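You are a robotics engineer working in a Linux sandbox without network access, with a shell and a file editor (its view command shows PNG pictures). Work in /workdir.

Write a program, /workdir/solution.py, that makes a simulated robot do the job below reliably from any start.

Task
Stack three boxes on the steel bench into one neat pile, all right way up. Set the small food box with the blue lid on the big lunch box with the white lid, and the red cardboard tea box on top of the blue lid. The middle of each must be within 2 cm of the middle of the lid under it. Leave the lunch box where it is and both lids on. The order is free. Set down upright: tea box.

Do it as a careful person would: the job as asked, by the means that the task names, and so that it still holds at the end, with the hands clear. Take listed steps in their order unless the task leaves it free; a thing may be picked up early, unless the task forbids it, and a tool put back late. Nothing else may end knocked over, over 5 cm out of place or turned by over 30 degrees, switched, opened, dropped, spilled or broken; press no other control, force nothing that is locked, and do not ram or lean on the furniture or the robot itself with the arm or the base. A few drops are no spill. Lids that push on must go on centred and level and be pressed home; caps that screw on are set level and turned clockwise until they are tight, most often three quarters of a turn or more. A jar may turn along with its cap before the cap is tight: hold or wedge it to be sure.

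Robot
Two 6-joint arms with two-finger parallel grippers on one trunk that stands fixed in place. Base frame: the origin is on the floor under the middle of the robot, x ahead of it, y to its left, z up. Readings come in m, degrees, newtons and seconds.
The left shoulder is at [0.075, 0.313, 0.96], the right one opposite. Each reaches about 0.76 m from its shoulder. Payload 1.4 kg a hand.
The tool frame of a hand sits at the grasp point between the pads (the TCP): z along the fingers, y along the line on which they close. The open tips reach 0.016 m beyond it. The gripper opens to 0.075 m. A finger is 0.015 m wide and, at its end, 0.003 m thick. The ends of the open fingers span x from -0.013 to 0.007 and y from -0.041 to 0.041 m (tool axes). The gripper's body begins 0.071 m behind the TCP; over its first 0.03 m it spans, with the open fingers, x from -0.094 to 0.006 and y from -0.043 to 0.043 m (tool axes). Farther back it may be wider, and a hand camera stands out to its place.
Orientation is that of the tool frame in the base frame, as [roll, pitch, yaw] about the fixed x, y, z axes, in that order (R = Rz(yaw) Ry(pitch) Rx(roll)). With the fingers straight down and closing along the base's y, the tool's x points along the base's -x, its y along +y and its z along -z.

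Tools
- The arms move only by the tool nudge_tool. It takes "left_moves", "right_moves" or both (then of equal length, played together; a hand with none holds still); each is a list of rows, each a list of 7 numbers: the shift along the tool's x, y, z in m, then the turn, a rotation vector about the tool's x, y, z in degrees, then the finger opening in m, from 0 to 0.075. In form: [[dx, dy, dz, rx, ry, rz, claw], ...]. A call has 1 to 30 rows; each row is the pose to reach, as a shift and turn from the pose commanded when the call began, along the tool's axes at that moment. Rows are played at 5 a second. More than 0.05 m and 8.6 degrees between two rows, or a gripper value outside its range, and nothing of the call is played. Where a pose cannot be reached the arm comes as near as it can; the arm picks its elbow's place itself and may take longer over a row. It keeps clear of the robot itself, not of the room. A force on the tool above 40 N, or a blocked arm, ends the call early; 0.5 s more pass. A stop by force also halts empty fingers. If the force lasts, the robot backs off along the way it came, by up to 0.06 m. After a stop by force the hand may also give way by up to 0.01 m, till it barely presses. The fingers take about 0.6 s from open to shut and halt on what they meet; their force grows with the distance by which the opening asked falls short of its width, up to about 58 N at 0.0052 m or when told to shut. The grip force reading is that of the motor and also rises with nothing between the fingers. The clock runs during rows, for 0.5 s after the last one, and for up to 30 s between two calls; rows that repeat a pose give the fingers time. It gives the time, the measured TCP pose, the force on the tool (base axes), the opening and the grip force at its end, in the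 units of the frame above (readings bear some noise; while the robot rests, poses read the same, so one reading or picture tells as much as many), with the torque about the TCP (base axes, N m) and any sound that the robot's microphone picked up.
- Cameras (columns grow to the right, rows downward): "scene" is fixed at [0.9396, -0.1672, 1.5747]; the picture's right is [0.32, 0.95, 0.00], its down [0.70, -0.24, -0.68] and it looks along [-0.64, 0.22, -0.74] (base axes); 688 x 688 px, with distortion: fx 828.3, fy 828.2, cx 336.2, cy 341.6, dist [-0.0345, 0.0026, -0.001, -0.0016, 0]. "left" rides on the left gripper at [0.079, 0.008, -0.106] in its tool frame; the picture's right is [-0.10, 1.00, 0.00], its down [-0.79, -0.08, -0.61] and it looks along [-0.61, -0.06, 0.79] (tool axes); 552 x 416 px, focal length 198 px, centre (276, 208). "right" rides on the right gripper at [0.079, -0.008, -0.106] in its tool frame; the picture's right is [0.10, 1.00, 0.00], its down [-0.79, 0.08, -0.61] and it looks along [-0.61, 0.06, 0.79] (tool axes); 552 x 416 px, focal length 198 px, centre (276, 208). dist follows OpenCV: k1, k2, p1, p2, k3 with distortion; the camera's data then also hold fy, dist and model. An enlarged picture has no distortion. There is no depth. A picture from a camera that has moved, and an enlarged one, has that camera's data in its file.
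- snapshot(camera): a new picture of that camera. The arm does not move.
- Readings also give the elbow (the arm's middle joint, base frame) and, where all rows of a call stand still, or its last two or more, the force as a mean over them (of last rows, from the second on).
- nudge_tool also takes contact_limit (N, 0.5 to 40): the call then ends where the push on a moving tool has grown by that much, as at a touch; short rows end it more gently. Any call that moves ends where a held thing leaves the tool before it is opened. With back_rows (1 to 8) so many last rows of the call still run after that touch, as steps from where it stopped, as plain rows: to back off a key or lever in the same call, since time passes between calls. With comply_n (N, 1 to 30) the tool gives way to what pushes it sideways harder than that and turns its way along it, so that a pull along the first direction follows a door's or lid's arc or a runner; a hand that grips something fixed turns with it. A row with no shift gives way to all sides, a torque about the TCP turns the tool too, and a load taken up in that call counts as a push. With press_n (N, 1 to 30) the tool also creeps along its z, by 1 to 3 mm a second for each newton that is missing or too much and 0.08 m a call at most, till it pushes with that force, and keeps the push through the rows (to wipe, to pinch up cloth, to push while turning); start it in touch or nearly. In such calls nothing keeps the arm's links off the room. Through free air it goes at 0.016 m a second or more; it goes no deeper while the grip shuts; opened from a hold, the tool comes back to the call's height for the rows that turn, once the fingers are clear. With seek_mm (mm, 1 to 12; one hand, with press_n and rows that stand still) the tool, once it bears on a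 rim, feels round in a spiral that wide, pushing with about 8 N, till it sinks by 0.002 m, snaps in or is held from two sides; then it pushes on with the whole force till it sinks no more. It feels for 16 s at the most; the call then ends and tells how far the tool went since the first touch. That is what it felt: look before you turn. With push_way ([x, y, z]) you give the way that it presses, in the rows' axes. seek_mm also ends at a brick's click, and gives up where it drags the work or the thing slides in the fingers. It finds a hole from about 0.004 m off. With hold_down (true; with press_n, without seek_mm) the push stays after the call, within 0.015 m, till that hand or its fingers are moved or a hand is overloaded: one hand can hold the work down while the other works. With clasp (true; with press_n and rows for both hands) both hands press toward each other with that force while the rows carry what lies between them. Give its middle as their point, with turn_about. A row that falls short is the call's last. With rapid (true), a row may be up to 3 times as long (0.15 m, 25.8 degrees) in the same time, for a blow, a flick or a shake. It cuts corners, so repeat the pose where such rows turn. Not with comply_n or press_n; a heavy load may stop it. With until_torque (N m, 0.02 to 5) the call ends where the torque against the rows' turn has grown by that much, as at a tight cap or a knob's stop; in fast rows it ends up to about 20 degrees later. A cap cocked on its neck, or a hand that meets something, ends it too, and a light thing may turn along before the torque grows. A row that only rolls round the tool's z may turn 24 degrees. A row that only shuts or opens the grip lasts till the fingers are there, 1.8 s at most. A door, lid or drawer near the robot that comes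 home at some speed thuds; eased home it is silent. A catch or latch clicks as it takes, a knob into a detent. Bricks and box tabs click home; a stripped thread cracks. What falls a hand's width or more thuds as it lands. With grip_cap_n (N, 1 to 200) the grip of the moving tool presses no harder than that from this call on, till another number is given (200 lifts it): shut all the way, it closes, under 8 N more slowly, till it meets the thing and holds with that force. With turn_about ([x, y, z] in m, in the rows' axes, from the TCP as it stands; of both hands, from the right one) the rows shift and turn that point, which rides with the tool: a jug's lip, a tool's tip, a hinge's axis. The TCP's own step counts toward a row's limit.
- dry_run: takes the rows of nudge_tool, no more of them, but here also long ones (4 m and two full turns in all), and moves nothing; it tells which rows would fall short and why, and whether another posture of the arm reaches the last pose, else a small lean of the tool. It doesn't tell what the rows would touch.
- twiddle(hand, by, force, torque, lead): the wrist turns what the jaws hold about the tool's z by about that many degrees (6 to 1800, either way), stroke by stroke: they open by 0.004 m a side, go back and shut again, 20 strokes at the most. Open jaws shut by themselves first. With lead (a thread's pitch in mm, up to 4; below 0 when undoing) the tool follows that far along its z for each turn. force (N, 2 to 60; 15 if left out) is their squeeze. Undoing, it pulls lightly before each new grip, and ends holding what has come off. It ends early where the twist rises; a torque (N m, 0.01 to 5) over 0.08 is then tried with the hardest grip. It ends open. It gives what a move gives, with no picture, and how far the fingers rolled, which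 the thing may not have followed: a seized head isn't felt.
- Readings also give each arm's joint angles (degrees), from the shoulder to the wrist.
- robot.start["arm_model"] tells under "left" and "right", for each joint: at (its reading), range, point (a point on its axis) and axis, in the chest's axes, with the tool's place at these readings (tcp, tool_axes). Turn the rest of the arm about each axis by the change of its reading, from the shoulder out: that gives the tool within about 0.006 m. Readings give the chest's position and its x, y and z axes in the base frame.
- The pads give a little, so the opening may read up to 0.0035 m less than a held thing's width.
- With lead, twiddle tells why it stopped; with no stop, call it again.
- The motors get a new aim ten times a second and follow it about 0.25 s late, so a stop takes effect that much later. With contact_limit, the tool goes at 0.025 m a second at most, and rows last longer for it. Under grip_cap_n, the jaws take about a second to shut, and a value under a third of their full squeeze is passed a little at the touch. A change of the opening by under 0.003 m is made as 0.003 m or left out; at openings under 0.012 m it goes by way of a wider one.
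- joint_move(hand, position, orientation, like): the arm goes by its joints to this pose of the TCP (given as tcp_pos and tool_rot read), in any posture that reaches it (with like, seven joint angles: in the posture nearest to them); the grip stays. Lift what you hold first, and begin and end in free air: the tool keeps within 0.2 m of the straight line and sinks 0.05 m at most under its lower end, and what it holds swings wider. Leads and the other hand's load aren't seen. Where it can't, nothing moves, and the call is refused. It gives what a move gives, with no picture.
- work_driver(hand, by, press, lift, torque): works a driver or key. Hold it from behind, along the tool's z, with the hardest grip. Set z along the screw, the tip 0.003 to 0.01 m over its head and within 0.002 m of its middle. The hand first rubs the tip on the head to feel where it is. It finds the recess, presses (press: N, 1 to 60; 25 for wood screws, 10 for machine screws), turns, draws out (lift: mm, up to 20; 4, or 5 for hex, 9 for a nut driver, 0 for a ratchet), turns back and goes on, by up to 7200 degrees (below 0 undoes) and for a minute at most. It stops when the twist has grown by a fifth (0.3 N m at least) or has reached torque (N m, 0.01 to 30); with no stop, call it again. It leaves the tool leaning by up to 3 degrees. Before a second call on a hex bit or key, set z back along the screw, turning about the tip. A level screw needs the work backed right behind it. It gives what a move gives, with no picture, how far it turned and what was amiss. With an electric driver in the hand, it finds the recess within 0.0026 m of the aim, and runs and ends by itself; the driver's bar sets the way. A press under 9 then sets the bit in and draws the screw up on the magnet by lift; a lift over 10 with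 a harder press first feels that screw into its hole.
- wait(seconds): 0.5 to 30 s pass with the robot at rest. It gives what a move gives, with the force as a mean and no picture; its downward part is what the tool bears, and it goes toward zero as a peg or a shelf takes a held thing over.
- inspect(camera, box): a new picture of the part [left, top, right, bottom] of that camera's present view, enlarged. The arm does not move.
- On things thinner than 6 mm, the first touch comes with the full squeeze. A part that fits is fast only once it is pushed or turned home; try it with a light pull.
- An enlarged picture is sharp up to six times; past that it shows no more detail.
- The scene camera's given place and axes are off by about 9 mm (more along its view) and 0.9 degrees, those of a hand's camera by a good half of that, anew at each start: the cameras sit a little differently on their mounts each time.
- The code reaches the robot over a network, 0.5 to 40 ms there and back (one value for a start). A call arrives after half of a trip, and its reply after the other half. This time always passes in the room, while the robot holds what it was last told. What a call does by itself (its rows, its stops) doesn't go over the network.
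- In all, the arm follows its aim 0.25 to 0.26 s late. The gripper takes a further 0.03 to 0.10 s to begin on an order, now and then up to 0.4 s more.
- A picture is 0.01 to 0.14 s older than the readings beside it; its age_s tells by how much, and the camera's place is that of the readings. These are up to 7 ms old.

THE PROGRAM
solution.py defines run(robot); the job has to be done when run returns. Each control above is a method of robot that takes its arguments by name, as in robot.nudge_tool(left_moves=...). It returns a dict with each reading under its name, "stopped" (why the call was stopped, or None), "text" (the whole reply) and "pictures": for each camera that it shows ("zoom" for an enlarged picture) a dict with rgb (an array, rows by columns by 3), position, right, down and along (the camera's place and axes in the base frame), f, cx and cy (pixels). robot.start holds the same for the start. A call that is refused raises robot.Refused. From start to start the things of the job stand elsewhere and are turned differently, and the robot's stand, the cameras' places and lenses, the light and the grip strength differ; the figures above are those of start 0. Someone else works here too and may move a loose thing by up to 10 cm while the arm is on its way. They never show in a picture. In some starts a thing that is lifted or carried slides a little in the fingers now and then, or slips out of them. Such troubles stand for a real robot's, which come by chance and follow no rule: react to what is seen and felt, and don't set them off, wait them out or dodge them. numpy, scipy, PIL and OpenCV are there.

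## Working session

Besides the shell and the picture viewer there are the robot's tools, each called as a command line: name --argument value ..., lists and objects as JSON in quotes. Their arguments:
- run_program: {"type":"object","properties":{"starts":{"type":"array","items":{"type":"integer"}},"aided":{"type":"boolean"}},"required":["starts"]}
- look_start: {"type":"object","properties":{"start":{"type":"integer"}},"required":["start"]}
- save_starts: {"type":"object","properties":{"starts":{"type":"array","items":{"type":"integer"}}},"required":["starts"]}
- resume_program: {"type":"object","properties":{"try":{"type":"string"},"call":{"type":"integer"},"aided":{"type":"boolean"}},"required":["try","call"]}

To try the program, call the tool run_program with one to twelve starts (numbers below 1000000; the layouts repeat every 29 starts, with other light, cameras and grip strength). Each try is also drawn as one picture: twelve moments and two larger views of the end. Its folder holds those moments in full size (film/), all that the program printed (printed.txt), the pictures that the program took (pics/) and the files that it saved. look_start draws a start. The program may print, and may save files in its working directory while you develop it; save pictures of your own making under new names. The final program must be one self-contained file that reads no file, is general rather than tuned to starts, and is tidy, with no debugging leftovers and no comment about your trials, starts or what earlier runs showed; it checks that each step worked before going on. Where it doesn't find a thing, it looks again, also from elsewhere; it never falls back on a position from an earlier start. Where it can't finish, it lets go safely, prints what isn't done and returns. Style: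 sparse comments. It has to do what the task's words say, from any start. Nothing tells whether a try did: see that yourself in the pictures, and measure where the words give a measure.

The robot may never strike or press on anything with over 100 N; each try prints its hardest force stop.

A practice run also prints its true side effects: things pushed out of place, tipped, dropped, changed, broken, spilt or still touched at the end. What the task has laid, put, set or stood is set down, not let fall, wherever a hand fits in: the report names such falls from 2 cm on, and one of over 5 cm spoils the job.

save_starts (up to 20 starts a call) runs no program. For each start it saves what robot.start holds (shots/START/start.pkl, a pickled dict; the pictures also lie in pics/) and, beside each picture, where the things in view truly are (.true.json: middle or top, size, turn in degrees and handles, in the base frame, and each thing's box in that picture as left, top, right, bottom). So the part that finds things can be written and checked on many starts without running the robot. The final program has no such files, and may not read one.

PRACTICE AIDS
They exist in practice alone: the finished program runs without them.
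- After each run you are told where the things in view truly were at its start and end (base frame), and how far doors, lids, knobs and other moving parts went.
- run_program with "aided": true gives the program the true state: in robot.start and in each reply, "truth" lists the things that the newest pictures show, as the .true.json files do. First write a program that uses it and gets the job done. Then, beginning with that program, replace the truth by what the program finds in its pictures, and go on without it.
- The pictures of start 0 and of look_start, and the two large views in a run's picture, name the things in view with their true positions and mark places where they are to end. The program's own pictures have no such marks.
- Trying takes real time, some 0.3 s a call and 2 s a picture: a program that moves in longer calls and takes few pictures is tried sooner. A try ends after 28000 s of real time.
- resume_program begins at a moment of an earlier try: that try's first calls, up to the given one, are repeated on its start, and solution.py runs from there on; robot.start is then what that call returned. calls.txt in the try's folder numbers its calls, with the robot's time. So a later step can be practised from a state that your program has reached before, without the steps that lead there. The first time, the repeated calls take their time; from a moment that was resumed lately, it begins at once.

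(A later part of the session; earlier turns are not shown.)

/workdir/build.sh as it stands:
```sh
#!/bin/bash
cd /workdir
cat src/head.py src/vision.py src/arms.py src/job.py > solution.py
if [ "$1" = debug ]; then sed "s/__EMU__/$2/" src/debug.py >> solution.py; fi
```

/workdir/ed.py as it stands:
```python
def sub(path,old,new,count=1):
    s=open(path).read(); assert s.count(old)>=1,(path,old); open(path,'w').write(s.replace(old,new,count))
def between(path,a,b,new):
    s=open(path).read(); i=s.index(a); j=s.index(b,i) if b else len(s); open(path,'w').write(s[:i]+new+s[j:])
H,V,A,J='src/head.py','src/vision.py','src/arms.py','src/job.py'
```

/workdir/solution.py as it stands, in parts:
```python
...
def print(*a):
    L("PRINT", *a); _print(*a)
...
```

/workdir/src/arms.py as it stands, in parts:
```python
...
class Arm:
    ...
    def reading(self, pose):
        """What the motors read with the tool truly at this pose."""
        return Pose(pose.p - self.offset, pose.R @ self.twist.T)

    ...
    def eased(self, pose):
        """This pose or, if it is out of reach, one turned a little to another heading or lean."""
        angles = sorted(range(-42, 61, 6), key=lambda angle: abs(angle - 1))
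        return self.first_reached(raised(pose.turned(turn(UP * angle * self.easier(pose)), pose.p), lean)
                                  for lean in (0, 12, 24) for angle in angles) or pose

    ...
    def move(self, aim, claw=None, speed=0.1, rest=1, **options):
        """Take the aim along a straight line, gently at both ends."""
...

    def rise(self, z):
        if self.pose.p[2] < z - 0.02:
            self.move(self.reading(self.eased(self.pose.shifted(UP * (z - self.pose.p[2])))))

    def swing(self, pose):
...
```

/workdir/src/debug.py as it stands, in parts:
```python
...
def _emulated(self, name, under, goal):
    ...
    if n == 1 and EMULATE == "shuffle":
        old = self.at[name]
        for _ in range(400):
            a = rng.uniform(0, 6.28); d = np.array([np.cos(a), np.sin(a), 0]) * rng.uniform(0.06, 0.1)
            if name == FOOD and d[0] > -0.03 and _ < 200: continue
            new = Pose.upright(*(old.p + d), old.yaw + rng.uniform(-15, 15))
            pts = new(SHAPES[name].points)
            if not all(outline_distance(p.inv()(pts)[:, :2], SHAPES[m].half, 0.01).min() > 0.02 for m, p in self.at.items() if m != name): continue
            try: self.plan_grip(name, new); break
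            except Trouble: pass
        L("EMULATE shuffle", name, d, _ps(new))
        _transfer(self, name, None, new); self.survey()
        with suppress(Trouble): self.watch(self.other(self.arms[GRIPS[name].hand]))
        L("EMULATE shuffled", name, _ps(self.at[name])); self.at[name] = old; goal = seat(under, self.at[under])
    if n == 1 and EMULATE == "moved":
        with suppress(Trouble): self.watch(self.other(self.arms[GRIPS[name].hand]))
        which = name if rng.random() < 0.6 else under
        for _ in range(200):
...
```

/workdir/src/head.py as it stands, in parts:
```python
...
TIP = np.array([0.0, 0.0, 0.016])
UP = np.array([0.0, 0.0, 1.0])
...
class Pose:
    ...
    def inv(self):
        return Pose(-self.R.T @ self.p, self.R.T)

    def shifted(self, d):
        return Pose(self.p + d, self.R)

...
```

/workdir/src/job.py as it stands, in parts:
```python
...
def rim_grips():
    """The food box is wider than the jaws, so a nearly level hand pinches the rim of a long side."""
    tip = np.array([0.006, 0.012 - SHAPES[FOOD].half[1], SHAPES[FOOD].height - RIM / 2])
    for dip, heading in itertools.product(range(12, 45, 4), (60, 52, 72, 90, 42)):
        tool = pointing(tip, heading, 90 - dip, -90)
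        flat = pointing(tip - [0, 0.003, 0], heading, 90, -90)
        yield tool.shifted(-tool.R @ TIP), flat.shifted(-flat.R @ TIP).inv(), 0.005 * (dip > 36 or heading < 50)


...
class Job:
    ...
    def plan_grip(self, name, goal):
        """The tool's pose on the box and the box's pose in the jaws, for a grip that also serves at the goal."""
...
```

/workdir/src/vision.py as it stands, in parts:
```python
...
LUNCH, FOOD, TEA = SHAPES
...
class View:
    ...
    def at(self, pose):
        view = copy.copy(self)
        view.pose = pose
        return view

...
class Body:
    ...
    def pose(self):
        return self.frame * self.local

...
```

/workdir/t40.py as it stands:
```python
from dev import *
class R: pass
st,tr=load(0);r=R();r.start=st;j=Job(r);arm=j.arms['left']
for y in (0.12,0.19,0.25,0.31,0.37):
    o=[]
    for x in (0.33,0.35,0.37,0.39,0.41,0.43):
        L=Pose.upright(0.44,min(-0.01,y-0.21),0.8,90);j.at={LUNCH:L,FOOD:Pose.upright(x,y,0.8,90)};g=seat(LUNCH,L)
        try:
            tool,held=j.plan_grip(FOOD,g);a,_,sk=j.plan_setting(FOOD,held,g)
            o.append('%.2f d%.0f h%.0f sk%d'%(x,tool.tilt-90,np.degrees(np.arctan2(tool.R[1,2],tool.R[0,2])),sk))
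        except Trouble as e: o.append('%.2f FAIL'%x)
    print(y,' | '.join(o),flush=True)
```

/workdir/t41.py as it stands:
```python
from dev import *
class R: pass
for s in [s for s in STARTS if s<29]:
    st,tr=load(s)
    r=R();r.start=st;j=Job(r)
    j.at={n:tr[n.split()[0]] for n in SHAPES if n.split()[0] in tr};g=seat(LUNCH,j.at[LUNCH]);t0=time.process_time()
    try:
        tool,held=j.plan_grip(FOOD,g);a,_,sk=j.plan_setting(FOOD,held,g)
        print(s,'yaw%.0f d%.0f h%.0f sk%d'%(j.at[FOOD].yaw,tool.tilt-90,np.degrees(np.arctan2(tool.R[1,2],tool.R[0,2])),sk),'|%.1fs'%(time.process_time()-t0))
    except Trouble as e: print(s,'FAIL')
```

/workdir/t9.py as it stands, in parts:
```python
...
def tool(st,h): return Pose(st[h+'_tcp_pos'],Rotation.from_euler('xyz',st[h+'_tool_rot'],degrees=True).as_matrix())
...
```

```bash
cd /workdir && grep -h "EMULATE\|plan \|PRINT\|picked\|TEXT" runs/029_start8/log.txt | cut -c1-220 | head -30; for s in 13 27; do echo == $s; grep -h "EMULATE\|plan \|PRINT\|picked\|TEXT" runs/029_start$s/log.txt | cut -c1-200; done
```

```text
  19.1 plan food box dip 12 heading 52
  19.1 EMULATE shuffle food box [-0.098 -0.015  0.   ] [0.381 0.244 0.8  ] y79.7 t0.0
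  19.1 plan food box dip 12 heading 52
  33.8 picked food box w 0.0168 q [-22.  34.   0. 150. -75.  31.  70.]
  64.9 TEXT left hand out of reach, approached as far as the arm can: row 4 (row 4: the arm would meet the robot's body; short by 0.026 m and 0.0 degrees) ['stopped', 'text', 'time_s', 'chest position', 'chest axes', 'tr
  64.9 PRINT Looking again: the left arm was stopped (it fell short).
  64.9 plan food box dip 20 heading 60
  69.4 TEXT left hand out of reach, approached as far as the arm can: row 4 (row 4: the arm would meet the robot's body; short by 0.001 m and 4.0 degrees) ['stopped', 'text', 'time_s', 'chest position', 'chest axes', 'tr
  86.1 picked food box w 0.018 q [-31.  10.   0. 166. -46.  28.  49.]
 117.5 plan tea box dip 40 heading 0
 117.5 EMULATE shuffle tea box [ 0.07  -0.005  0.   ] [ 0.554 -0.267  0.8  ] y177.0 t0.0
 123.8 plan tea box dip 40 heading 0
 142.0 picked tea box w 0.0634 q [  9.  14.   0. 138. -22.  97.   9.]
 170.9 PRINT Looking again: the right arm was stopped (it fell short).
 185.7 plan tea box dip 36 heading 0
 191.1 plan tea box dip 36 heading 0
 193.8 plan tea box dip 36 heading 0
 201.9 PRINT Looking again: the tea box is not where it was.
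 216.8 plan tea box dip 36 heading 0
 222.1 plan tea box dip 36 heading 0
 224.7 plan tea box dip 36 heading 0
 232.3 PRINT Looking again: the tea box is not where it was.
 246.6 plan tea box dip 36 heading 0
 251.9 plan tea box dip 36 heading 0
 254.5 plan tea box dip 36 heading 0
 262.6 PRINT Looking again: the tea box is not where it was.
 277.1 plan tea box dip 36 heading 0
 282.3 plan tea box dip 36 heading 0
 285.9 plan tea box dip 36 heading 0
 293.7 PRINT Looking again: the tea box is not where it was.
== 13
  18.5 plan food box dip 12 heading 42
  18.5 EMULATE shuffle food box [-0.068 -0.016  0.   ] [0.349 0.188 0.8  ] y89.9 t0.0
  18.5 plan food box dip 12 heading 42
  58.8 picked food box w 0.017 q [-17.  32.   0. 155. -71.  28.  65.]
  86.6 TEXT left hand out of reach, approached as far as the arm can: row 2 (row 2: joint 3 at its end (1 is at the shoulder); short by 0.007 m and 0.0 degrees) ['stopped', 'text', 'time_s', 'chest po
  90.5 EMULATE shuffled food box [0.347 0.19  0.8  ] y-91.0 t0.0
  90.5 plan food box dip 16 heading 52
  93.8 plan food box dip 36 heading 52
 117.8 PRINT Looking again: the fingers missed the food box.
 117.8 plan food box dip 28 heading 60
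 135.6 picked food box w 0.0178 q [ -8.   4.   0. 168. -45.  50.  63.]
 164.2 plan tea box dip 48 heading 0
 164.2 EMULATE shuffle tea box [ 0.026 -0.063  0.   ] [ 0.373 -0.267  0.8  ] y11.2 t0.0
 170.5 plan tea box dip 48 heading 0
 185.7 picked tea box w 0.0644 q [ 30.  -4.   0. 149.  -3. 109.  22.]
 236.2 EMULATE shuffled tea box [ 0.383 -0.263  0.8  ] y10.9 t0.0
 236.2 plan tea box dip 48 heading 0
 240.0 plan tea box dip 40 heading 0
 254.8 picked tea box w 0.0655 q [ 11.  -6.   0. 157. -22.  95.   1.]
 294.1 PRINT Done: the food box stands on the lunch box, 4 mm from the middle.
 294.1 PRINT Done: the tea box stands on the food box, 5 mm from the middle.
== 27
  16.0 plan food box dip 16 heading 42
  16.0 EMULATE shuffle food box [-0.096  0.02   0.   ] [0.343 0.186 0.8  ] y92.4 t0.0
  16.0 plan food box dip 16 heading 42
  61.9 picked food box w 0.0185 q [ -5.  30.   0. 155. -72.  38.  71.]
  88.8 TEXT left hand out of reach, approached as far as the arm can: row 4 (row 4: joint 3 at its end (1 is at the shoulder); short by 0.006 m and 0.0 degrees) ['stopped', 'text', 'time_s', 'chest po
  92.5 EMULATE shuffled food box [0.361 0.187 0.8  ] y-89.1 t0.0
  92.5 plan food box dip 16 heading 52
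  95.9 plan food box dip 36 heading 52
 120.2 PRINT Looking again: the fingers missed the food box.
 120.2 plan food box dip 32 heading 60
 142.9 PRINT Looking again: the left arm was stopped (stopped in row 1 (left hand): the held thing left the tool; the commanded pose is now the measured one).
 142.9 plan food box dip 12 heading 72
 159.2 picked food box w 0.0178 q [ -8.  33.   0. 155. -69.  26.  65.]
 188.8 plan tea box dip 64 heading 0
 188.8 EMULATE shuffle tea box [-0.052  0.035  0.   ] [ 0.351 -0.356  0.8  ] y2.2 t0.0
 195.8 plan tea box dip 64 heading 0
 211.4 picked tea box w 0.0644 q [-18.   6.   0. 133.  14.  80. -18.]
 222.9 PRINT Looking again: the right arm was stopped (stopped in row 9 (right hand): the held thing left the tool; the commanded pose is now the measured one).
 236.9 plan tea box dip 64 heading 0
 251.4 picked tea box w 0.0644 q [-22.  -3.   0. 141.  15.  78. -24.]
 293.4 PRINT Done: the food box stands on the lunch box, 4 mm from the middle.
 293.4 PRINT Done: the tea box stands on the food box, 4 mm from the middle.
```

```bash
cd /workdir && W=260 ./lg 029_start2 80 200 all | grep -v "track\|search" | head -40; sed -n '85,105p' runs/029_start2/calls.txt | cut -c1-250
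```

```text
 80.6 shift [-0. -0. -4.] -> [285.4 250.9 899.7] lag [-1. -1. -1.] F [0.1, 1.6, 1.9]
 81.5 shift [-0. -0. -4.] -> [286.9 250.3 898.3] lag [-2. -0. -4.] F [-0.5, 1.5, 3.8]
 85.3 set down food [0.333 0.253 0.8 ] y96.0 tool [0.285 0.251 0.866] y-132.9 t119.8 q [-26. -9. 0. 167. -10. 36. 36.]
 86.4 go l 1 calls [0.275 0.248 0.865] miss [-1. 1. 2.] lag [-2. 0. 1.] w 0.0441 F [3.1, 0.5, -1.7]
 87.3 TEXT left hand out of reach, approached as far as the arm can: row 2 (row 2: the arm would meet the robot's body; short by 0.004 m and 0.0 degrees) ['stopped', 'text', 'time_s', 'chest position', 'chest axes', 'truth', 'pictures']
 87.3 go l 1 calls [0.255 0.247 0.868] miss [-14. -4. 3.] lag [0. 0. 0.] w 0.0441 F [2.1, 1.1, -0.6]
 88.1 TEXT left hand out of reach, approached as far as the arm can: row 1 (row 1: the arm would meet the robot's body; short by 0.005 m and 0.0 degrees) ['stopped', 'text', 'time_s', 'chest position', 'chest axes', 'truth', 'pictures']
 88.1 PRINT Looking again: the left arm was stopped (it fell short).
 88.1 watch right True err [-15. 5. -3.] [1.7 1.8 -0.5]
 88.1 survey lunc [0.434 -0.001 0.8 ] y89.6 | food [0.344 0.258 0.8 ] y-92.0 | tea [0.399 -0.254 0.8 ] y0.2 offsets inf inf RELERR [1. 1. -0.] tilt 0/0 RELERR [-3. -0. 0.] tilt 0/0
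 88.1 true food [0.349, 0.248, 0.83] y-92.0 | tea [0.407, -0.264, 0.839] y0.0 | lunc [0.44, -0.01, 0.831] y-90.0 t0
 88.1 watch right True err [-15. 5. -3.] [1.7 1.8 -0.5]
 88.1 plan food dip 36 heading 60
 89.6 TEXT left hand out of reach, approached as far as the arm can: row 1 (row 1: the arm would meet the robot's body; short by 0.014 m and 2.0 degrees) ['stopped', 'text', 'time_s', 'chest position', 'chest axes', 'truth', 'pictures']
 90.4 TEXT left hand out of reach, approached as far as the arm can: row 1 (row 1: the arm would meet the robot's body; short by 0.009 m and 3.0 degrees) ['stopped', 'text', 'time_s', 'chest position', 'chest axes', 'truth', 'pictures']
 91.1 TEXT left hand out of reach, approached as far as the arm can: row 1 (row 1: the arm would meet the robot's body; short by 0.005 m and 0.0 degrees) ['stopped', 'text', 'time_s', 'chest position', 'chest axes', 'truth', 'pictures']
 91.1 PRINT Looking again: the left arm was stopped (it fell short).
 91.1 watch right True err [-15. 5. -3.] [1.7 1.8 -0.5]
 91.1 survey lunc [0.434 -0.001 0.8 ] y89.7 | food [0.344 0.258 0.8 ] y-92.0 | tea [0.399 -0.254 0.8 ] y0.2 offsets inf inf RELERR [1. 1. -0.] tilt 0/0 RELERR [-3. -0. 0.] tilt 0/0
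 91.1 true food [0.349, 0.248, 0.83] y-92.0 | tea [0.407, -0.264, 0.839] y0.0 | lunc [0.44, -0.01, 0.831] y-90.0 t0
 91.1 watch right True err [-15. 5. -3.] [1.7 1.8 -0.5]
 91.1 plan food dip 36 heading 60
 92.6 TEXT left hand out of reach, approached as far as the arm can: row 1 (row 1: the arm would meet the robot's body; short by 0.014 m and 2.0 degrees) ['stopped', 'text', 'time_s', 'chest position', 'chest axes', 'truth', 'pictures']
 93.3 TEXT left hand out of reach, approached as far as the arm can: row 1 (row 1: the arm would meet the robot's body; short by 0.009 m and 3.0 degrees) ['stopped', 'text', 'time_s', 'chest position', 'chest axes', 'truth', 'pictures']
 94.0 TEXT left hand out of reach, approached as far as the arm can: row 1 (row 1: the arm would meet the robot's body; short by 0.005 m and 0.0 degrees) ['stopped', 'text', 'time_s', 'chest position', 'chest axes', 'truth', 'pictures']
 94.0 PRINT Looking again: the left arm was stopped (it fell short).
 94.0 watch right True err [-15. 5. -3.] [1.7 1.8 -0.5]
 94.0 survey lunc [0.434 -0.001 0.8 ] y89.7 | food [0.344 0.258 0.8 ] y-92.0 | tea [0.399 -0.254 0.8 ] y0.1 offsets inf inf RELERR [1. 1. -0.] tilt 0/0 RELERR [-3. -0. 0.] tilt 0/0
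 94.0 true food [0.349, 0.248, 0.83] y-92.0 | tea [0.407, -0.264, 0.839] y0.0 | lunc [0.44, -0.01, 0.831] y-90.0 t0
 94.0 watch right True err [-15. 5. -3.] [1.7 1.8 -0.5]
 94.0 plan food dip 36 heading 60
 95.6 TEXT left hand out of reach, approached as far as the arm can: row 1 (row 1: the arm would meet the robot's body; short by 0.014 m and 2.0 degrees) ['stopped', 'text', 'time_s', 'chest position', 'chest axes', 'truth', 'pictures']
 96.3 TEXT left hand out of reach, approached as far as the arm can: row 1 (row 1: the arm would meet the robot's body; short by 0.008 m and 3.0 degrees) ['stopped', 'text', 'time_s', 'chest position', 'chest axes', 'truth', 'pictures']
 97.0 TEXT left hand out of reach, approached as far as the arm can: row 1 (row 1: the arm would meet the robot's body; short by 0.005 m and 0.0 degrees) ['stopped', 'text', 'time_s', 'chest position', 'chest axes', 'truth', 'pictures']
 97.0 PRINT Looking again: the left arm was stopped (it fell short).
 97.0 watch right True err [-15. 5. -3.] [1.7 1.8 -0.5]
 97.0 survey lunc [0.434 -0.001 0.8 ] y89.7 | food [0.344 0.258 0.8 ] y-92.0 | tea [0.399 -0.254 0.8 ] y0.2 offsets inf inf RELERR [1. 1. -0.] tilt 0/0 RELERR [-3. -0. 0.] tilt 0/0
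 97.0 true food [0.349, 0.248, 0.83] y-92.0 | tea [0.407, -0.264, 0.839] y0.0 | lunc [0.44, -0.01, 0.831] y-90.0 t0
 97.0 watch right True err [-15. 5. -3.] [1.7 1.8 -0.5]
 97.0 plan food dip 36 heading 60
85 102.3 s nudge_tool
86 103.0 s nudge_tool
87 103.0 s snapshot
88 103.1 s snapshot
89 104.5 s nudge_tool
90 105.2 s nudge_tool
91 106.0 s nudge_tool
92 106.0 s snapshot
93 106.1 s snapshot
94 107.5 s nudge_tool
95 108.2 s nudge_tool
96 108.9 s nudge_tool
97 109.0 s snapshot
98 109.0 s snapshot
99 110.1 s nudge_tool
100 111.9 s joint_move
```

View /workdir/runs/029_start2/film.png

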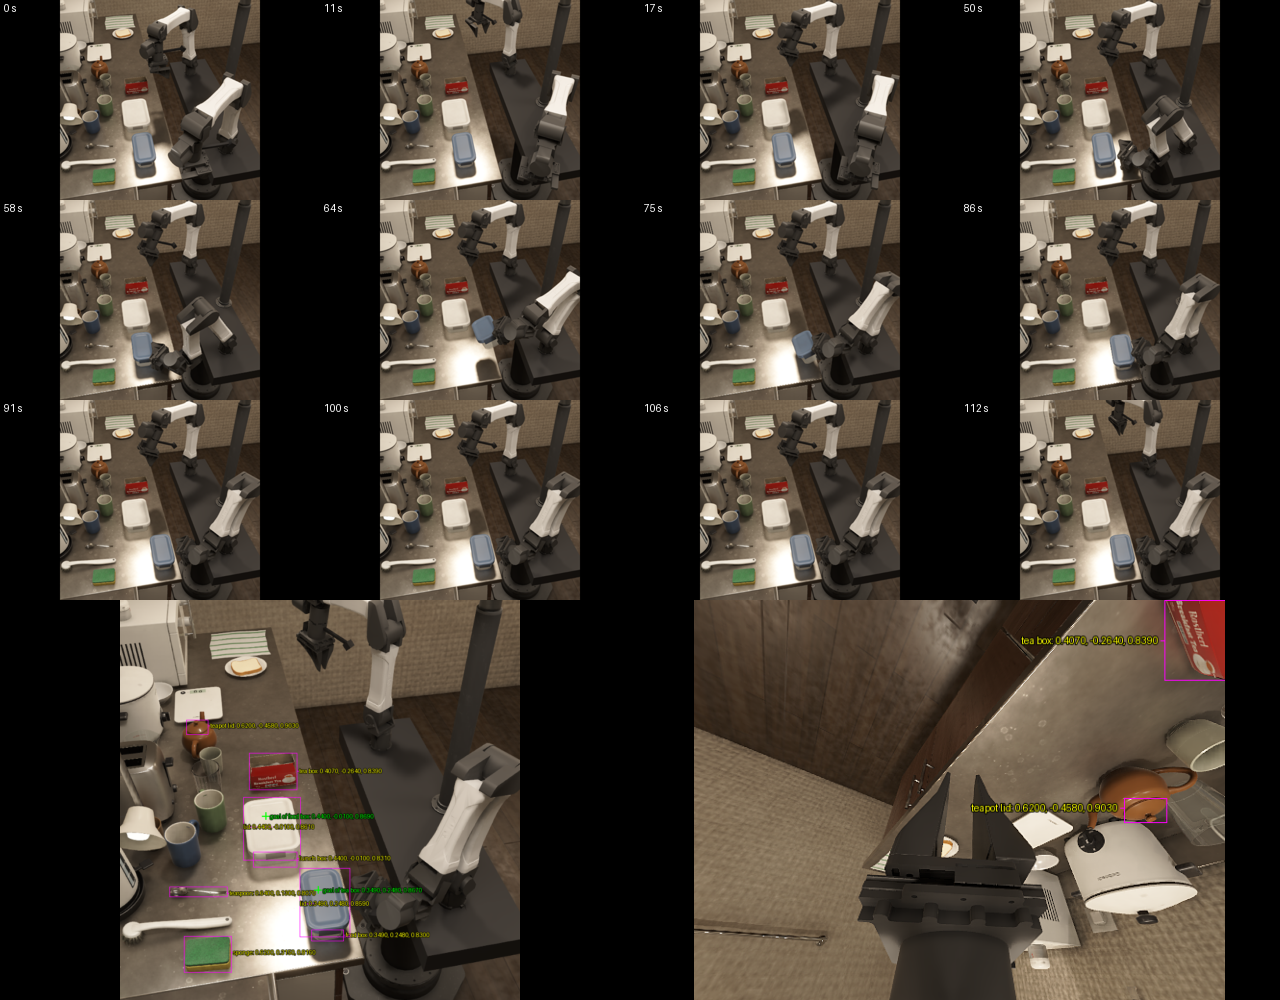

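```bash
cd /workdir && W=190 ./lg 029_start13 93 119 all | grep -v "track\|search\|align" | head -30; W=190 ./lg 029_start8 150 190 all | grep -v "track\|search\|align" | head -30
```

```text
 93.8 go l 1 calls [0.321 0.21 0.975] miss [2. -0. -1.] lag [-1. -2. -3.] w 0.0425 F [-1.4, 0.4, 2.0]
 93.8 locate food [0.347 0.189 0.8 ] y-90.9 False err [-15. -14. 2.] [0.1 1.3 -1.7]
 93.8 true food [0.36, 0.205, 0.83] y-90.0 | tea [0.366, -0.186, 0.839] y0.0 | lunc [0.44, -0.01, 0.831] y-90.0 t0
 93.8 plan food dip 36 heading 52
 97.0 go l 1 calls [0.255 0.19 1. ] miss [0. 3. -1.] lag [-1. 0. 3.] w 0.0425 F [0.3, 1.2, -2.1]
 97.0 locate food [0.347 0.189 0.8 ] y-90.9 True err [-17. -16. 1.] [0.4 0.6 -1. ]
 97.0 true food [0.36, 0.205, 0.83] y-90.0 | tea [0.366, -0.186, 0.839] y0.0 | lunc [0.44, -0.01, 0.831] y-90.0 t0
 101.8 go l 3 calls [0.259 0.193 0.868] miss [1. 0. 1.] lag [2. -0. 3.] w 0.0425 F [-0.2, -1.1, -1.3]
 101.8 home_in food [0.347 0.189 0.8 ] y-90.9 None err [-15. -16. 1.] [0.3 0.9 -1.2]
 101.8 true food [0.36, 0.205, 0.83] y-90.0 | tea [0.366, -0.186, 0.839] y0.0 | lunc [0.44, -0.01, 0.831] y-90.0 t0
 103.3 go l 1 calls [0.276 0.193 0.869] miss [0. -1. 0.] lag [2. -1. 3.] w 0.0425 F [-2.8, 0.4, 0.4]
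 103.3 home_in food [0.347 0.189 0.8 ] y-90.9 None err [-14. -16. 1.] [0.2 1. -1.2]
 103.3 true food [0.36, 0.205, 0.83] y-90.0 | tea [0.366, -0.186, 0.839] y0.0 | lunc [0.44, -0.01, 0.831] y-90.0 t0
 104.9 go l 1 calls [0.28 0.191 0.868] miss [1. 1. 1.] lag [3. -0. 3.] w 0.0425 F [-2.9, 0.8, 0.6]
 106.4 go l 1 calls [0.3 0.192 0.87 ] miss [0. -0. -1.] lag [3. -0. 2.] w 0.0425 F [-3.1, -0.1, 0.6]
 112.5 go l 1 calls [0.295 0.192 0.873] miss [-3. -0. -0.] lag [-3. -0. 0.] w 0.044 F [2.8, -0.6, -0.8]
 114.0 go l 1 calls [0.258 0.193 0.878] miss [0. -1. -1.] lag [-3. -1. -1.] w 0.044 F [3.4, -0.4, -0.4]
 117.8 PRINT Looking again: the fingers missed the food.
 117.8 watch right True err [-26. -17. -7.] [0.7 2.6 2.4]
 117.8 survey lunc [0.423 -0.027 0.8 ] y89.3 | food [0.371 0.18 0.8 ] y-98.7 | tea [0.347 -0.203 0.8 ] y-1.1 offsets inf inf RELERR [3. 2. -0.] tilt 0/0 RELERR [-5. -2. 0.] tilt 0/0
 117.8 true food [0.385, 0.195, 0.83] y-98.0 | tea [0.366, -0.186, 0.839] y0.0 | lunc [0.44, -0.01, 0.831] y-90.0 t0
 117.8 watch right True err [-26. -17. -7.] [0.7 2.6 2.4]
 117.8 plan food dip 28 heading 60
 151.6 go r 2 calls [0.532 -0.267 1.036] miss [1. 1. -1.] lag [8. -1. 7.] w 0.058 F [-3.9, 0.6, -3.0]
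 151.6 held tea q [0.71 0.68 0.47 0.61 0. ] #31 w 0.058 drot [0.7 -0.7 0.6] dp [30. 1. 20.] => [0.548 -0.266 0.958] y-3.8 t6.1 err [-4. -11. -4.] 
 151.6 true food [0.488, 0.04, 0.896] y-89.0 | tea [0.546, -0.254, 0.994] y-2.0 t6 | lunc [0.49, 0.04, 0.831] y-90.0 t0
 158.9 lower to 0.8761
 160.6 shift [-0. -0. -20.] -> [550.6 -268.3 983.5] lag [-1. 0. -10.] F [0.9, 1.1, -0.1]
 162.4 shift [-0. -0. -20.] -> [551.6 -267.8 964.1] lag [-2. -0. -11.] F [0.5, 0.9, 0.8]
 164.1 shift [-0. -0. -20.] -> [558.4 -267.3 957.6] lag [-9. -1. -24.] F [-1.0, 0.4, 2.3]
 165.8 shift [-0. -0. -20.] -> [567. -266.9 954.1] lag [-17. -1. -41.] F [-2.8, 0.3, 5.5]
 170.9 PRINT Looking again: the right arm was stopped (it fell short).
 178.5 watch right True err [-11. -15. 2.] [2. 0.1 -3.4]
 185.7 watch left True err [-5. -5. -11.] [0.1 2.1 1.2]
 185.7 survey lunc [0.491 0.028 0.8 ] y90.0 | food [0.489 0.028 0.866] y-88.8 | tea [0.555 -0.319 0.8 ] y135.0 offsets 2 inf RELERR [-0. -0. -0.] tilt 0/0 RELERR [-13. -47. -37.] tilt 0/43
 185.7 true food [0.488, 0.04, 0.896] y-89.0 | tea [0.567, -0.26, 0.876] y-3.0 t43 | lunc [0.49, 0.04, 0.831] y-90.0 t0
 185.7 watch left True err [-5. -5. -11.] [0.1 2.1 1.2]
 185.7 plan tea dip 36 heading 0
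```

```bash
cd /workdir && grep -n "" runs/029_start2/calls.txt | sed -n '52,66p' | cut -c1-120; cat > /tmp/probe.py <<'EOF'


def run(robot):
    s = robot.start
    print(s["left_tcp_pos"], s["left_tool_rot"], s["left_joint angles"])
    R = Rotation.from_euler("xyz", s["left_tool_rot"], degrees=True).as_matrix()
    for d in [(0,0,.15),(0,-.05,.15),(0,-.1,.15),(0,.05,.15),(0,.1,.15),(.03,0,.15),(.05,0,.15),(.08,0,.15),(.03,-.05,.15),(0,-.06,0),(0,.06,0)]:
        rows = [[*(R.T @ np.array(d) * k / 8), 0, 0, 0, 0.044] for k in range(1, 9)]
        print(d, robot.dry_run(left_moves=rows)["text"][:230].replace("\n", " "))
EOF
cat src/head.py /tmp/probe.py > solution.py
```

```text
52:52 76.5 s nudge_tool
53:53 77.6 s nudge_tool
54:54 78.5 s nudge_tool
55:55 79.7 s nudge_tool
56:56 80.6 s nudge_tool
57:57 81.5 s nudge_tool
58:58 85.3 s nudge_tool
59:59 86.4 s nudge_tool
60:60 87.3 s nudge_tool
61:61 88.1 s nudge_tool
62:62 88.1 s snapshot
63:63 88.2 s snapshot
64:64 89.6 s nudge_tool
65:65 90.4 s nudge_tool
66:66 91.1 s nudge_tool
```

resume_program --try "029_start2" --call 60 --aided true

```text
start 2: the program ran to its end; ended at 88 s after 11 calls; force stops 0; side effects: none; picture: runs/030_start2/film.png
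truly, at the start (base frame, m): food box middle [0.43, 0.22, 0.83], turned -90.0 degrees; lid middle [0.44, -0.01, 0.861], turned -90.0 degrees; tea box middle [0.407, -0.264, 0.839], turned 0.0 degrees; lid middle [0.43, 0.22, 0.859], turned -90.0 degrees; lunch box middle [0.44, -0.01, 0.831], turned -90.0 degrees; mug middle [0.6, -0.125, 0.847], turned -70.0 degrees; tumbler middle [0.6, -0.25, 0.846], turned -90.0 degrees; handleless tea cup middle [0.585, -0.335, 0.839], turned -90.0 degrees
truly, at the end (base frame, m): food box middle [0.349, 0.248, 0.83], turned -92.0 degrees; lid middle [0.44, -0.01, 0.861], turned -90.0 degrees; tea box middle [0.407, -0.264, 0.839], turned 0.0 degrees; lid middle [0.349, 0.248, 0.859], turned -92.0 degrees; lunch box middle [0.44, -0.01, 0.831], turned -90.0 degrees; mug middle [0.6, -0.125, 0.847], turned -70.0 degrees; tumbler middle [0.6, -0.25, 0.846], turned -90.0 degrees; sponge middle [0.62, 0.315, 0.816]; handleless tea cup middle [0.585, -0.335, 0.839], turned -90.0 degrees; teaspoon middle [0.64, 0.13, 0.807], turned -10.0 degrees; toaster cancel button middle [0.7, -0.18, 0.838], slid to -0.0 (shut 0.0, open 0.002); mug middle [0.66, -0.01, 0.847], turned -120.0 degrees; toaster browning dial middle [0.696, -0.24, 0.838], turned to 100.0 degrees (shut 0.0, open 250.0); teapot lid middle [0.62, -0.458, 0.903], turned 80.0 degrees
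truly, parts that move: toaster cancel button slides from 0 (shut) to 2 (open) mm: -0 at the start, -0 to -0 on the way, -0 at the end; toaster browning dial turns from 0 (shut) to 250 (open) degrees: 100 at the start, 100 to 100 on the way, 100 at the end; top bench unit drawer slides from 0 (shut) to 605 (open) mm: 0 at the start, 0 to 0 on the way, 0 at the end; kettle switch turns from 0 (shut) to 14 (open) degrees: 0 at the start, 0 to 0 on the way, 0 at the end
[0.2541, 0.2404, 0.8714] [-120.4, 1.4, -133.0] [-30.4, -19.0, 0.0, 170.7, 1.2, 34.6, 30.2]
(0, 0, 0.15) left hand would fall short: row 1, 2, 3, 4, 5, 6, 7, 8 (row 1: the arm would meet the robot's body; short by 0.019 m and 0.0 degrees; another posture of the arm reaches the last pose)
(0, -0.05, 0.15) left hand would fall short: row 1, 2, 3, 4, 5, 6, 7, 8 (row 1: the arm would meet the robot's body; short by 0.019 m and 0.0 degrees; another posture of the arm reaches the last pose)
(0, -0.1, 0.15) left hand would fall short: row 1, 2, 3, 4, 5, 6, 7, 8 (row 1: the arm would meet the robot's body; short by 0.022 m and 0.0 degrees; another posture of the arm reaches the last pose)
(0, 0.05, 0.15) left hand would fall short: row 1, 2, 3, 4, 5, 6, 7, 8 (row 1: the arm would meet the robot's body; short by 0.02 m and 0.0 degrees; another posture of the arm reaches the last pose)
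(0, 0.1, 0.15) left hand would fall short: row 1, 2, 3, 4, 5, 6, 7, 8 (row 1: the arm would meet the robot's body; short by 0.023 m and 0.0 degrees; another posture of the arm reaches the last pose)
(0.03, 0, 0.15) left hand would fall short: row 1, 2, 3, 4, 5, 6, 7, 8 (row 1: the arm would meet the robot's body; short by 0.018 m and 0.0 degrees; another posture of the arm reaches the last pose)
(0.05, 0, 0.15) left hand would fall short: row 1, 2, 3, 4, 5, 6, 7, 8 (row 1: the arm would meet the robot's body; short by 0.019 m and 0.0 degrees; another posture of the arm reaches the last pose)
(0.08, 0, 0.15) every row is in reach
(0.03, -0.05, 0.15) left hand would fall short: row 1, 2, 3, 4, 5, 6, 7, 8 (row 1: the arm would meet the robot's body; short by 0.019 m and 0.0 degrees; another posture of the arm reaches the last pose)
(0, -0.06, 0) left hand would fall short: row 4, 5, 6, 7, 8 (row 4: joint 3 at its end (1 is at the shoulder); short by 0.008 m and 0.0 degrees; no clear posture reaches the last pose from here; it does with the tool turned by [-5.0, 5.0, -13.0
(0, 0.06, 0) left hand would fall short: row 1, 2, 3, 4, 5, 6, 7, 8 (row 1: the arm would meet the robot's body; short by 0.007 m and 0.0 degrees; no clear posture reaches the last pose from here; it does with the tool turned by [-11.0, -4.0,
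```

```bash
cd /workdir && python - <<'EOF'
from ed import *
sub(A,'''    def rise(self, z):
        if self.pose.p[2] < z - 0.02:
            self.move(self.reading(self.eased(self.pose.shifted(UP * (z - self.pose.p[2])))))
''','''    def rise(self, z, slant=0.0):
        """Go straight up or, where the robot's own shoulder is in the way, slantwise ahead."""
        height = z - self.pose.p[2]
        try:
            if height > 0.02:
                self.move(self.reading(self.eased(self.pose.shifted([slant * height, 0, height]))))
        except Trouble:
            if slant:
                raise
            self.rise(z, 0.6)
''')
sub(J,"""        yield tool.shifted(-tool.R @ TIP), flat.shifted(-flat.R @ TIP).inv(), 0.005 * (dip > 36 or heading < 50)
""","""        cost = 0.0006 * max(dip - 24, 0) + 0.003 * (heading < 50)
        yield tool.shifted(-tool.R @ TIP), flat.shifted(-flat.R @ TIP).inv(), cost
""")
sub(J,"range(12, 45, 4), (60, 52, 72, 90, 42)","range(12, 41, 4), (60, 52, 72, 90, 42)")
sub('src/debug.py',"""            try: self.plan_grip(name, new); break
""","""            if pts[:, 0].max() > self.at[LUNCH].p[0] + (0.085 if name == TEA else 0.12): continue
            try: self.plan_grip(name, new); break
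""")
EOF
export OMP_NUM_THREADS=1 OPENBLAS_NUM_THREADS=1; python t41.py > /tmp/after.txt 2>&1; diff <(cut -d'|' -f1 /tmp/before.txt) <(cut -d'|' -f1 /tmp/after.txt) && echo same; python t40.py; ./build.sh debug shuffle
```

```text
same
0.12 0.33 d40 h42 sk6 | 0.35 d32 h42 sk6 | 0.37 d28 h42 sk6 | 0.39 d28 h52 sk6 | 0.41 d20 h52 sk6 | 0.43 d20 h60 sk6
0.19 0.33 d36 h42 sk6 | 0.35 d28 h42 sk6 | 0.37 d20 h42 sk6 | 0.39 d28 h52 sk6 | 0.41 d20 h52 sk6 | 0.43 d16 h52 sk6
0.25 0.33 d40 h60 sk6 | 0.35 d32 h52 sk6 | 0.37 d20 h52 sk6 | 0.39 d16 h52 sk6 | 0.41 d12 h52 sk6 | 0.43 d12 h52 sk6
0.31 0.33 FAIL | 0.35 d36 h72 sk6 | 0.37 d24 h60 sk6 | 0.39 d16 h60 sk6 | 0.41 d12 h60 sk6 | 0.43 d12 h60 sk6
0.37 0.33 d16 h42 sk6 | 0.35 d16 h52 sk6 | 0.37 d16 h60 sk6 | 0.39 d16 h60 sk6 | 0.41 d12 h60 sk6 | 0.43 d12 h60 sk6
```

run_program --starts '[2,8,13,27,5,20]' --aided true

```text
start 2: the program ran to its end; ended at 418 s after 390 calls; force stops 0; side effects: tea box tipped; tea box was dropped, not set down; picture: runs/031_start2/film.png
truly, at the start (base frame, m): food box middle [0.43, 0.22, 0.83], turned -90.0 degrees; lid middle [0.44, -0.01, 0.861], turned -90.0 degrees; tea box middle [0.407, -0.264, 0.839], turned 0.0 degrees; lid middle [0.43, 0.22, 0.859], turned -90.0 degrees; lunch box middle [0.44, -0.01, 0.831], turned -90.0 degrees; mug middle [0.6, -0.125, 0.847], turned -70.0 degrees; tumbler middle [0.6, -0.25, 0.846], turned -90.0 degrees; handleless tea cup middle [0.585, -0.335, 0.839], turned -90.0 degrees
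truly, at the end (base frame, m): food box middle [0.44, -0.011, 0.896], turned -88.0 degrees; lid middle [0.44, -0.01, 0.861], turned -90.0 degrees; tea box middle [0.223, -0.349, 0.032], turned 142.0 degrees; lid middle [0.44, -0.011, 0.925], turned -88.0 degrees; teapot lid middle [0.62, -0.458, 0.903], turned 80.0 degrees
truly, parts that move: toaster cancel button slides from 0 (shut) to 2 (open) mm: -0 at the start, -0 to -0 on the way, -0 at the end; toaster browning dial turns from 0 (shut) to 250 (open) degrees: 100 at the start, 100 to 100 on the way, 100 at the end; top bench unit drawer slides from 0 (shut) to 605 (open) mm: 0 at the start, 0 to 0 on the way, 0 at the end; kettle switch turns from 0 (shut) to 14 (open) degrees: 0 at the start, 0 to 0 on the way, 0 at the end; second bench unit drawer slides from 0 (shut) to 605 (open) mm: 0 at the start, 0 to 0 on the way, 0 at the end; toaster lever slides from 0 (shut) to 76 (open) mm: -0 at the start, -0 to -0 on the way, -0 at the end
Looking again: the fingers missed the food box.
Looking again: the right arm was stopped (stopped in row 8 (right hand): the held thing left the tool; the commanded pose is now the measured one).
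Looking again: the place for the tea box is out of reach.
Looking again: the right arm was stopped (stopped in row 8 (right hand): the held thing left the tool; the commanded pose is now the measured one).
Giving up: no upright tea box is to be seen.
Done: the food box stands on the lunch box, 1 mm from the middle.
Not done: the tea box does not stand on the middle of the food box.

start 8: the program ran to its end; ended at 283 s after 255 calls; force stops 0; side effects: none; picture: runs/031_start8/film.png
truly, at the start (base frame, m): food box middle [0.48, 0.27, 0.83], turned -90.0 degrees; lid middle [0.49, 0.04, 0.861], turned -90.0 degrees; tea box middle [0.481, -0.25, 0.839], turned 0.0 degrees; lid middle [0.48, 0.27, 0.859], turned -90.0 degrees; handleless tea cup middle [0.635, -0.285, 0.839], turned -90.0 degrees; tumbler middle [0.65, -0.2, 0.846], turned -90.0 degrees; teapot lid middle [0.67, -0.408, 0.903], turned 80.0 degrees; teapot middle [0.67, -0.41, 0.847], turned 80.0 degrees; lunch box middle [0.49, 0.04, 0.831], turned -90.0 degrees; mug middle [0.65, -0.075, 0.847], turned -70.0 degrees
truly, at the end (base frame, m): food box middle [0.493, 0.04, 0.896], turned -89.0 degrees; lid middle [0.49, 0.04, 0.861], turned -90.0 degrees; tea box middle [0.493, 0.044, 0.973], turned 92.0 degrees; lid middle [0.493, 0.04, 0.925], turned -89.0 degrees
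truly, parts that move: toaster browning dial turns from 0 (shut) to 250 (open) degrees: 100 at the start, 100 to 100 on the way, 100 at the end; toaster cancel button slides from 0 (shut) to 2 (open) mm: -0 at the start, -0 to -0 on the way, -0 at the end; top bench unit drawer slides from 0 (shut) to 605 (open) mm: 0 at the start, 0 to 0 on the way, 0 at the end; kettle switch turns from 0 (shut) to 14 (open) degrees: 0 at the start, 0 to 0 on the way, 0 at the end; toaster lever slides from 0 (shut) to 76 (open) mm: -0 at the start, -0 to -0 on the way, -0 at the end; rice cooker heat dial turns from 210 (shut) to 0 (open) degrees: 210 at the start, 210 to 210 on the way, 210 at the end
Done: the food box stands on the lunch box, 3 mm from the middle.
Done: the tea box stands on the food box, 2 mm from the middle.

start 13: the program ran to its end; ended at 258 s after 231 calls; force stops 0; side effects: none; picture: runs/031_start13/film.png
truly, at the start (base frame, m): food box middle [0.43, 0.22, 0.83], turned -90.0 degrees; lid middle [0.44, -0.01, 0.861], turned -90.0 degrees; tea box middle [0.366, -0.186, 0.839], turned 0.0 degrees; lid middle [0.43, 0.22, 0.859], turned -90.0 degrees; handleless tea cup middle [0.585, -0.335, 0.839], turned -90.0 degrees; tumbler middle [0.6, -0.25, 0.846], turned -90.0 degrees; teapot lid middle [0.62, -0.458, 0.903], turned 80.0 degrees; mug middle [0.6, -0.125, 0.847], turned -70.0 degrees; teapot middle [0.62, -0.46, 0.847], turned 80.0 degrees; lunch box middle [0.44, -0.01, 0.831], turned -90.0 degrees; toaster browning dial middle [0.697, -0.24, 0.838], turned to 100.0 degrees (shut 0.0, open 250.0); toaster cancel button middle [0.7, -0.18, 0.838], slid to -0.0 (shut 0.0, open 0.002); top bench unit drawer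 middle [0.597, -0.022, 0.688], slid to 0.0 (shut 0.0, open 0.605); mug middle [0.66, -0.01, 0.847], turned -120.0 degrees; measuring jug middle [0.8, -0.385, 0.862], turned 10.0 degrees; toaster lever middle [0.806, -0.21, 0.926], slid to -0.0 (shut 0.0, open 0.076)
truly, at the end (base frame, m): food box middle [0.442, -0.009, 0.896], turned -88.0 degrees; lid middle [0.44, -0.01, 0.861], turned -90.0 degrees; tea box middle [0.442, -0.004, 0.973], turned 93.0 degrees; lid middle [0.442, -0.009, 0.925], turned -88.0 degrees; teapot lid middle [0.62, -0.458, 0.903], turned 80.0 degrees
truly, parts that move: toaster browning dial turns from 0 (shut) to 250 (open) degrees: 100 at the start, 100 to 100 on the way, 100 at the end; toaster cancel button slides from 0 (shut) to 2 (open) mm: -0 at the start, -0 to -0 on the way, -0 at the end; top bench unit drawer slides from 0 (shut) to 605 (open) mm: 0 at the start, 0 to 0 on the way, 0 at the end; toaster lever slides from 0 (shut) to 76 (open) mm: -0 at the start, -0 to -0 on the way, -0 at the end; kettle switch turns from 0 (shut) to 14 (open) degrees: 0 at the start, 0 to 0 on the way, 0 at the end; second bench unit drawer slides from 0 (shut) to 605 (open) mm: 0 at the start, 0 to 0 on the way, 0 at the end
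Done: the food box stands on the lunch box, 2 mm from the middle.
Done: the tea box stands on the food box, 1 mm from the middle.

start 27: the program ran to its end; ended at 307 s after 268 calls; force stops 0; side effects: none; picture: runs/031_start27/film.png
truly, at the start (base frame, m): food box middle [0.43, 0.17, 0.83], turned -90.0 degrees; lid middle [0.44, -0.06, 0.861], turned -90.0 degrees; tea box middle [0.396, -0.387, 0.839], turned 0.0 degrees; lid middle [0.43, 0.17, 0.859], turned -90.0 degrees; lunch box middle [0.44, -0.06, 0.831], turned -90.0 degrees; mug middle [0.6, -0.175, 0.847], turned -70.0 degrees; tumbler middle [0.6, -0.3, 0.846], turned -90.0 degrees; handleless tea cup middle [0.585, -0.385, 0.839], turned -90.0 degrees; mug middle [0.66, -0.06, 0.847], turned -120.0 degrees; sponge middle [0.62, 0.265, 0.816]
truly, at the end (base frame, m): food box middle [0.446, -0.061, 0.896], turned -90.0 degrees; lid middle [0.44, -0.06, 0.861], turned -90.0 degrees; tea box middle [0.445, -0.055, 0.973], turned 90.0 degrees; lid middle [0.446, -0.061, 0.925], turned -90.0 degrees; teapot lid middle [0.62, -0.508, 0.903], turned 80.0 degrees
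truly, parts that move: top bench unit drawer slides from 0 (shut) to 605 (open) mm: 0 at the start, 0 to 0 on the way, 0 at the end; second bench unit drawer slides from 0 (shut) to 605 (open) mm: 0 at the start, 0 to 0 on the way, 0 at the end; toaster browning dial turns from 0 (shut) to 250 (open) degrees: 100 at the start, 100 to 100 on the way, 100 at the end; kettle switch turns from 0 (shut) to 14 (open) degrees: 0 at the start, 0 to 0 on the way, 0 at the end; toaster lever slides from 0 (shut) to 76 (open) mm: -0 at the start, -0 to -0 on the way, -0 at the end
Looking again: the left arm was stopped (stopped in row 1 (left hand): the held thing left the tool; the commanded pose is now the measured one).
Done: the food box stands on the lunch box, 5 mm from the middle.
Done: the tea box stands on the food box, 4 mm from the middle.

start 5: the program ran to its end; ended at 267 s after 242 calls; force stops 0; side effects: none; picture: runs/031_start5/film.png
truly, at the start (base frame, m): food box middle [0.43, 0.22, 0.83], turned -90.0 degrees; lid middle [0.44, -0.01, 0.861], turned -90.0 degrees; tea box middle [0.382, -0.176, 0.839], turned 0.0 degrees; lid middle [0.43, 0.22, 0.859], turned -90.0 degrees; handleless tea cup middle [0.585, -0.335, 0.839], turned -90.0 degrees; tumbler middle [0.6, -0.25, 0.846], turned -90.0 degrees; teapot lid middle [0.62, -0.458, 0.903], turned 80.0 degrees; mug middle [0.6, -0.125, 0.847], turned -70.0 degrees; teapot middle [0.62, -0.46, 0.847], turned 80.0 degrees; lunch box middle [0.44, -0.01, 0.831], turned -90.0 degrees; top bench unit drawer middle [0.597, -0.022, 0.688], slid to 0.0 (shut 0.0, open 0.605); mug middle [0.66, -0.01, 0.847], turned -120.0 degrees; measuring jug middle [0.8, -0.385,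 0.862], turned 10.0 degrees; toaster lever middle [0.806, -0.21, 0.926], slid to -0.0 (shut 0.0, open 0.076); handleless tea cup middle [0.755, -0.055, 0.839], turned -90.0 degrees; toaster middle [0.837, -0.21, 0.895], turned -90.0 degrees
truly, at the end (base frame, m): food box middle [0.441, -0.012, 0.896], turned -90.0 degrees; lid middle [0.44, -0.01, 0.861], turned -90.0 degrees; tea box middle [0.444, -0.006, 0.973], turned 89.0 degrees; lid middle [0.441, -0.012, 0.925], turned -90.0 degrees; teapot lid middle [0.62, -0.458, 0.903], turned 80.0 degrees
truly, parts that move: top bench unit drawer slides from 0 (shut) to 605 (open) mm: 0 at the start, 0 to 0 on the way, 0 at the end; toaster lever slides from 0 (shut) to 76 (open) mm: -0 at the start, -0 to -0 on the way, -0 at the end; second bench unit drawer slides from 0 (shut) to 605 (open) mm: 0 at the start, 0 to 0 on the way, 0 at the end; kettle switch turns from 0 (shut) to 14 (open) degrees: 0 at the start, 0 to 0 on the way, 0 at the end; toaster browning dial turns from 0 (shut) to 250 (open) degrees: 100 at the start, 100 to 100 on the way, 100 at the end; kettle lid turns from 0 (shut) to 82 (open) degrees: -0 at the start, -0 to -0 on the way, -0 at the end
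Done: the food box stands on the lunch box, 2 mm from the middle.
Done: the tea box stands on the food box, 5 mm from the middle.

start 20: the program ran to its end; ended at 278 s after 255 calls; force stops 0; side effects: none; picture: runs/031_start20/film.png
truly, at the start (base frame, m): food box middle [0.43, 0.22, 0.83], turned -90.0 degrees; lid middle [0.44, -0.01, 0.861], turned -90.0 degrees; tea box middle [0.428, -0.272, 0.839], turned 1.0 degrees; lid middle [0.43, 0.22, 0.859], turned -90.0 degrees; handleless tea cup middle [0.585, -0.335, 0.839], turned -90.0 degrees; tumbler middle [0.6, -0.25, 0.846], turned -90.0 degrees; teapot lid middle [0.62, -0.458, 0.903], turned 80.0 degrees; mug middle [0.6, -0.125, 0.847], turned -70.0 degrees; teapot middle [0.62, -0.46, 0.847], turned 80.0 degrees; lunch box middle [0.44, -0.01, 0.831], turned -90.0 degrees; toaster browning dial middle [0.697, -0.24, 0.838], turned to 100.0 degrees (shut 0.0, open 250.0); toaster cancel button middle [0.7, -0.18, 0.838], slid to -0.0 (shut 0.0, open 0.002); top bench unit drawer middle [0.597, -0.022, 0.688], slid to 0.0 (shut 0.0, open 0.605); mug middle [0.66, -0.01, 0.847], turned -120.0 degrees; measuring jug middle [0.8, -0.385, 0.862], turned 10.0 degrees; toaster lever middle [0.806, -0.21, 0.926], slid to -0.0 (shut 0.0, open 0.076)
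truly, at the end (base frame, m): food box middle [0.441, -0.013, 0.896], turned -89.0 degrees; lid middle [0.44, -0.01, 0.861], turned -90.0 degrees; tea box middle [0.44, -0.013, 0.973], turned 89.0 degrees; lid middle [0.441, -0.013, 0.925], turned -89.0 degrees
truly, parts that move: toaster browning dial turns from 0 (shut) to 250 (open) degrees: 100 at the start, 100 to 100 on the way, 100 at the end; toaster cancel button slides from 0 (shut) to 2 (open) mm: -0 at the start, -0 to -0 on the way, -0 at the end; top bench unit drawer slides from 0 (shut) to 605 (open) mm: 0 at the start, 0 to 0 on the way, 0 at the end; toaster lever slides from 0 (shut) to 76 (open) mm: -0 at the start, -0 to -0 on the way, -0 at the end; second bench unit drawer slides from 0 (shut) to 605 (open) mm: 0 at the start, 0 to 0 on the way, 0 at the end; kettle switch turns from 0 (shut) to 14 (open) degrees: 0 at the start, 0 to 0 on the way, 0 at the end
Done: the food box stands on the lunch box, 3 mm from the middle.
Done: the tea box stands on the food box, 2 mm from the middle.
```

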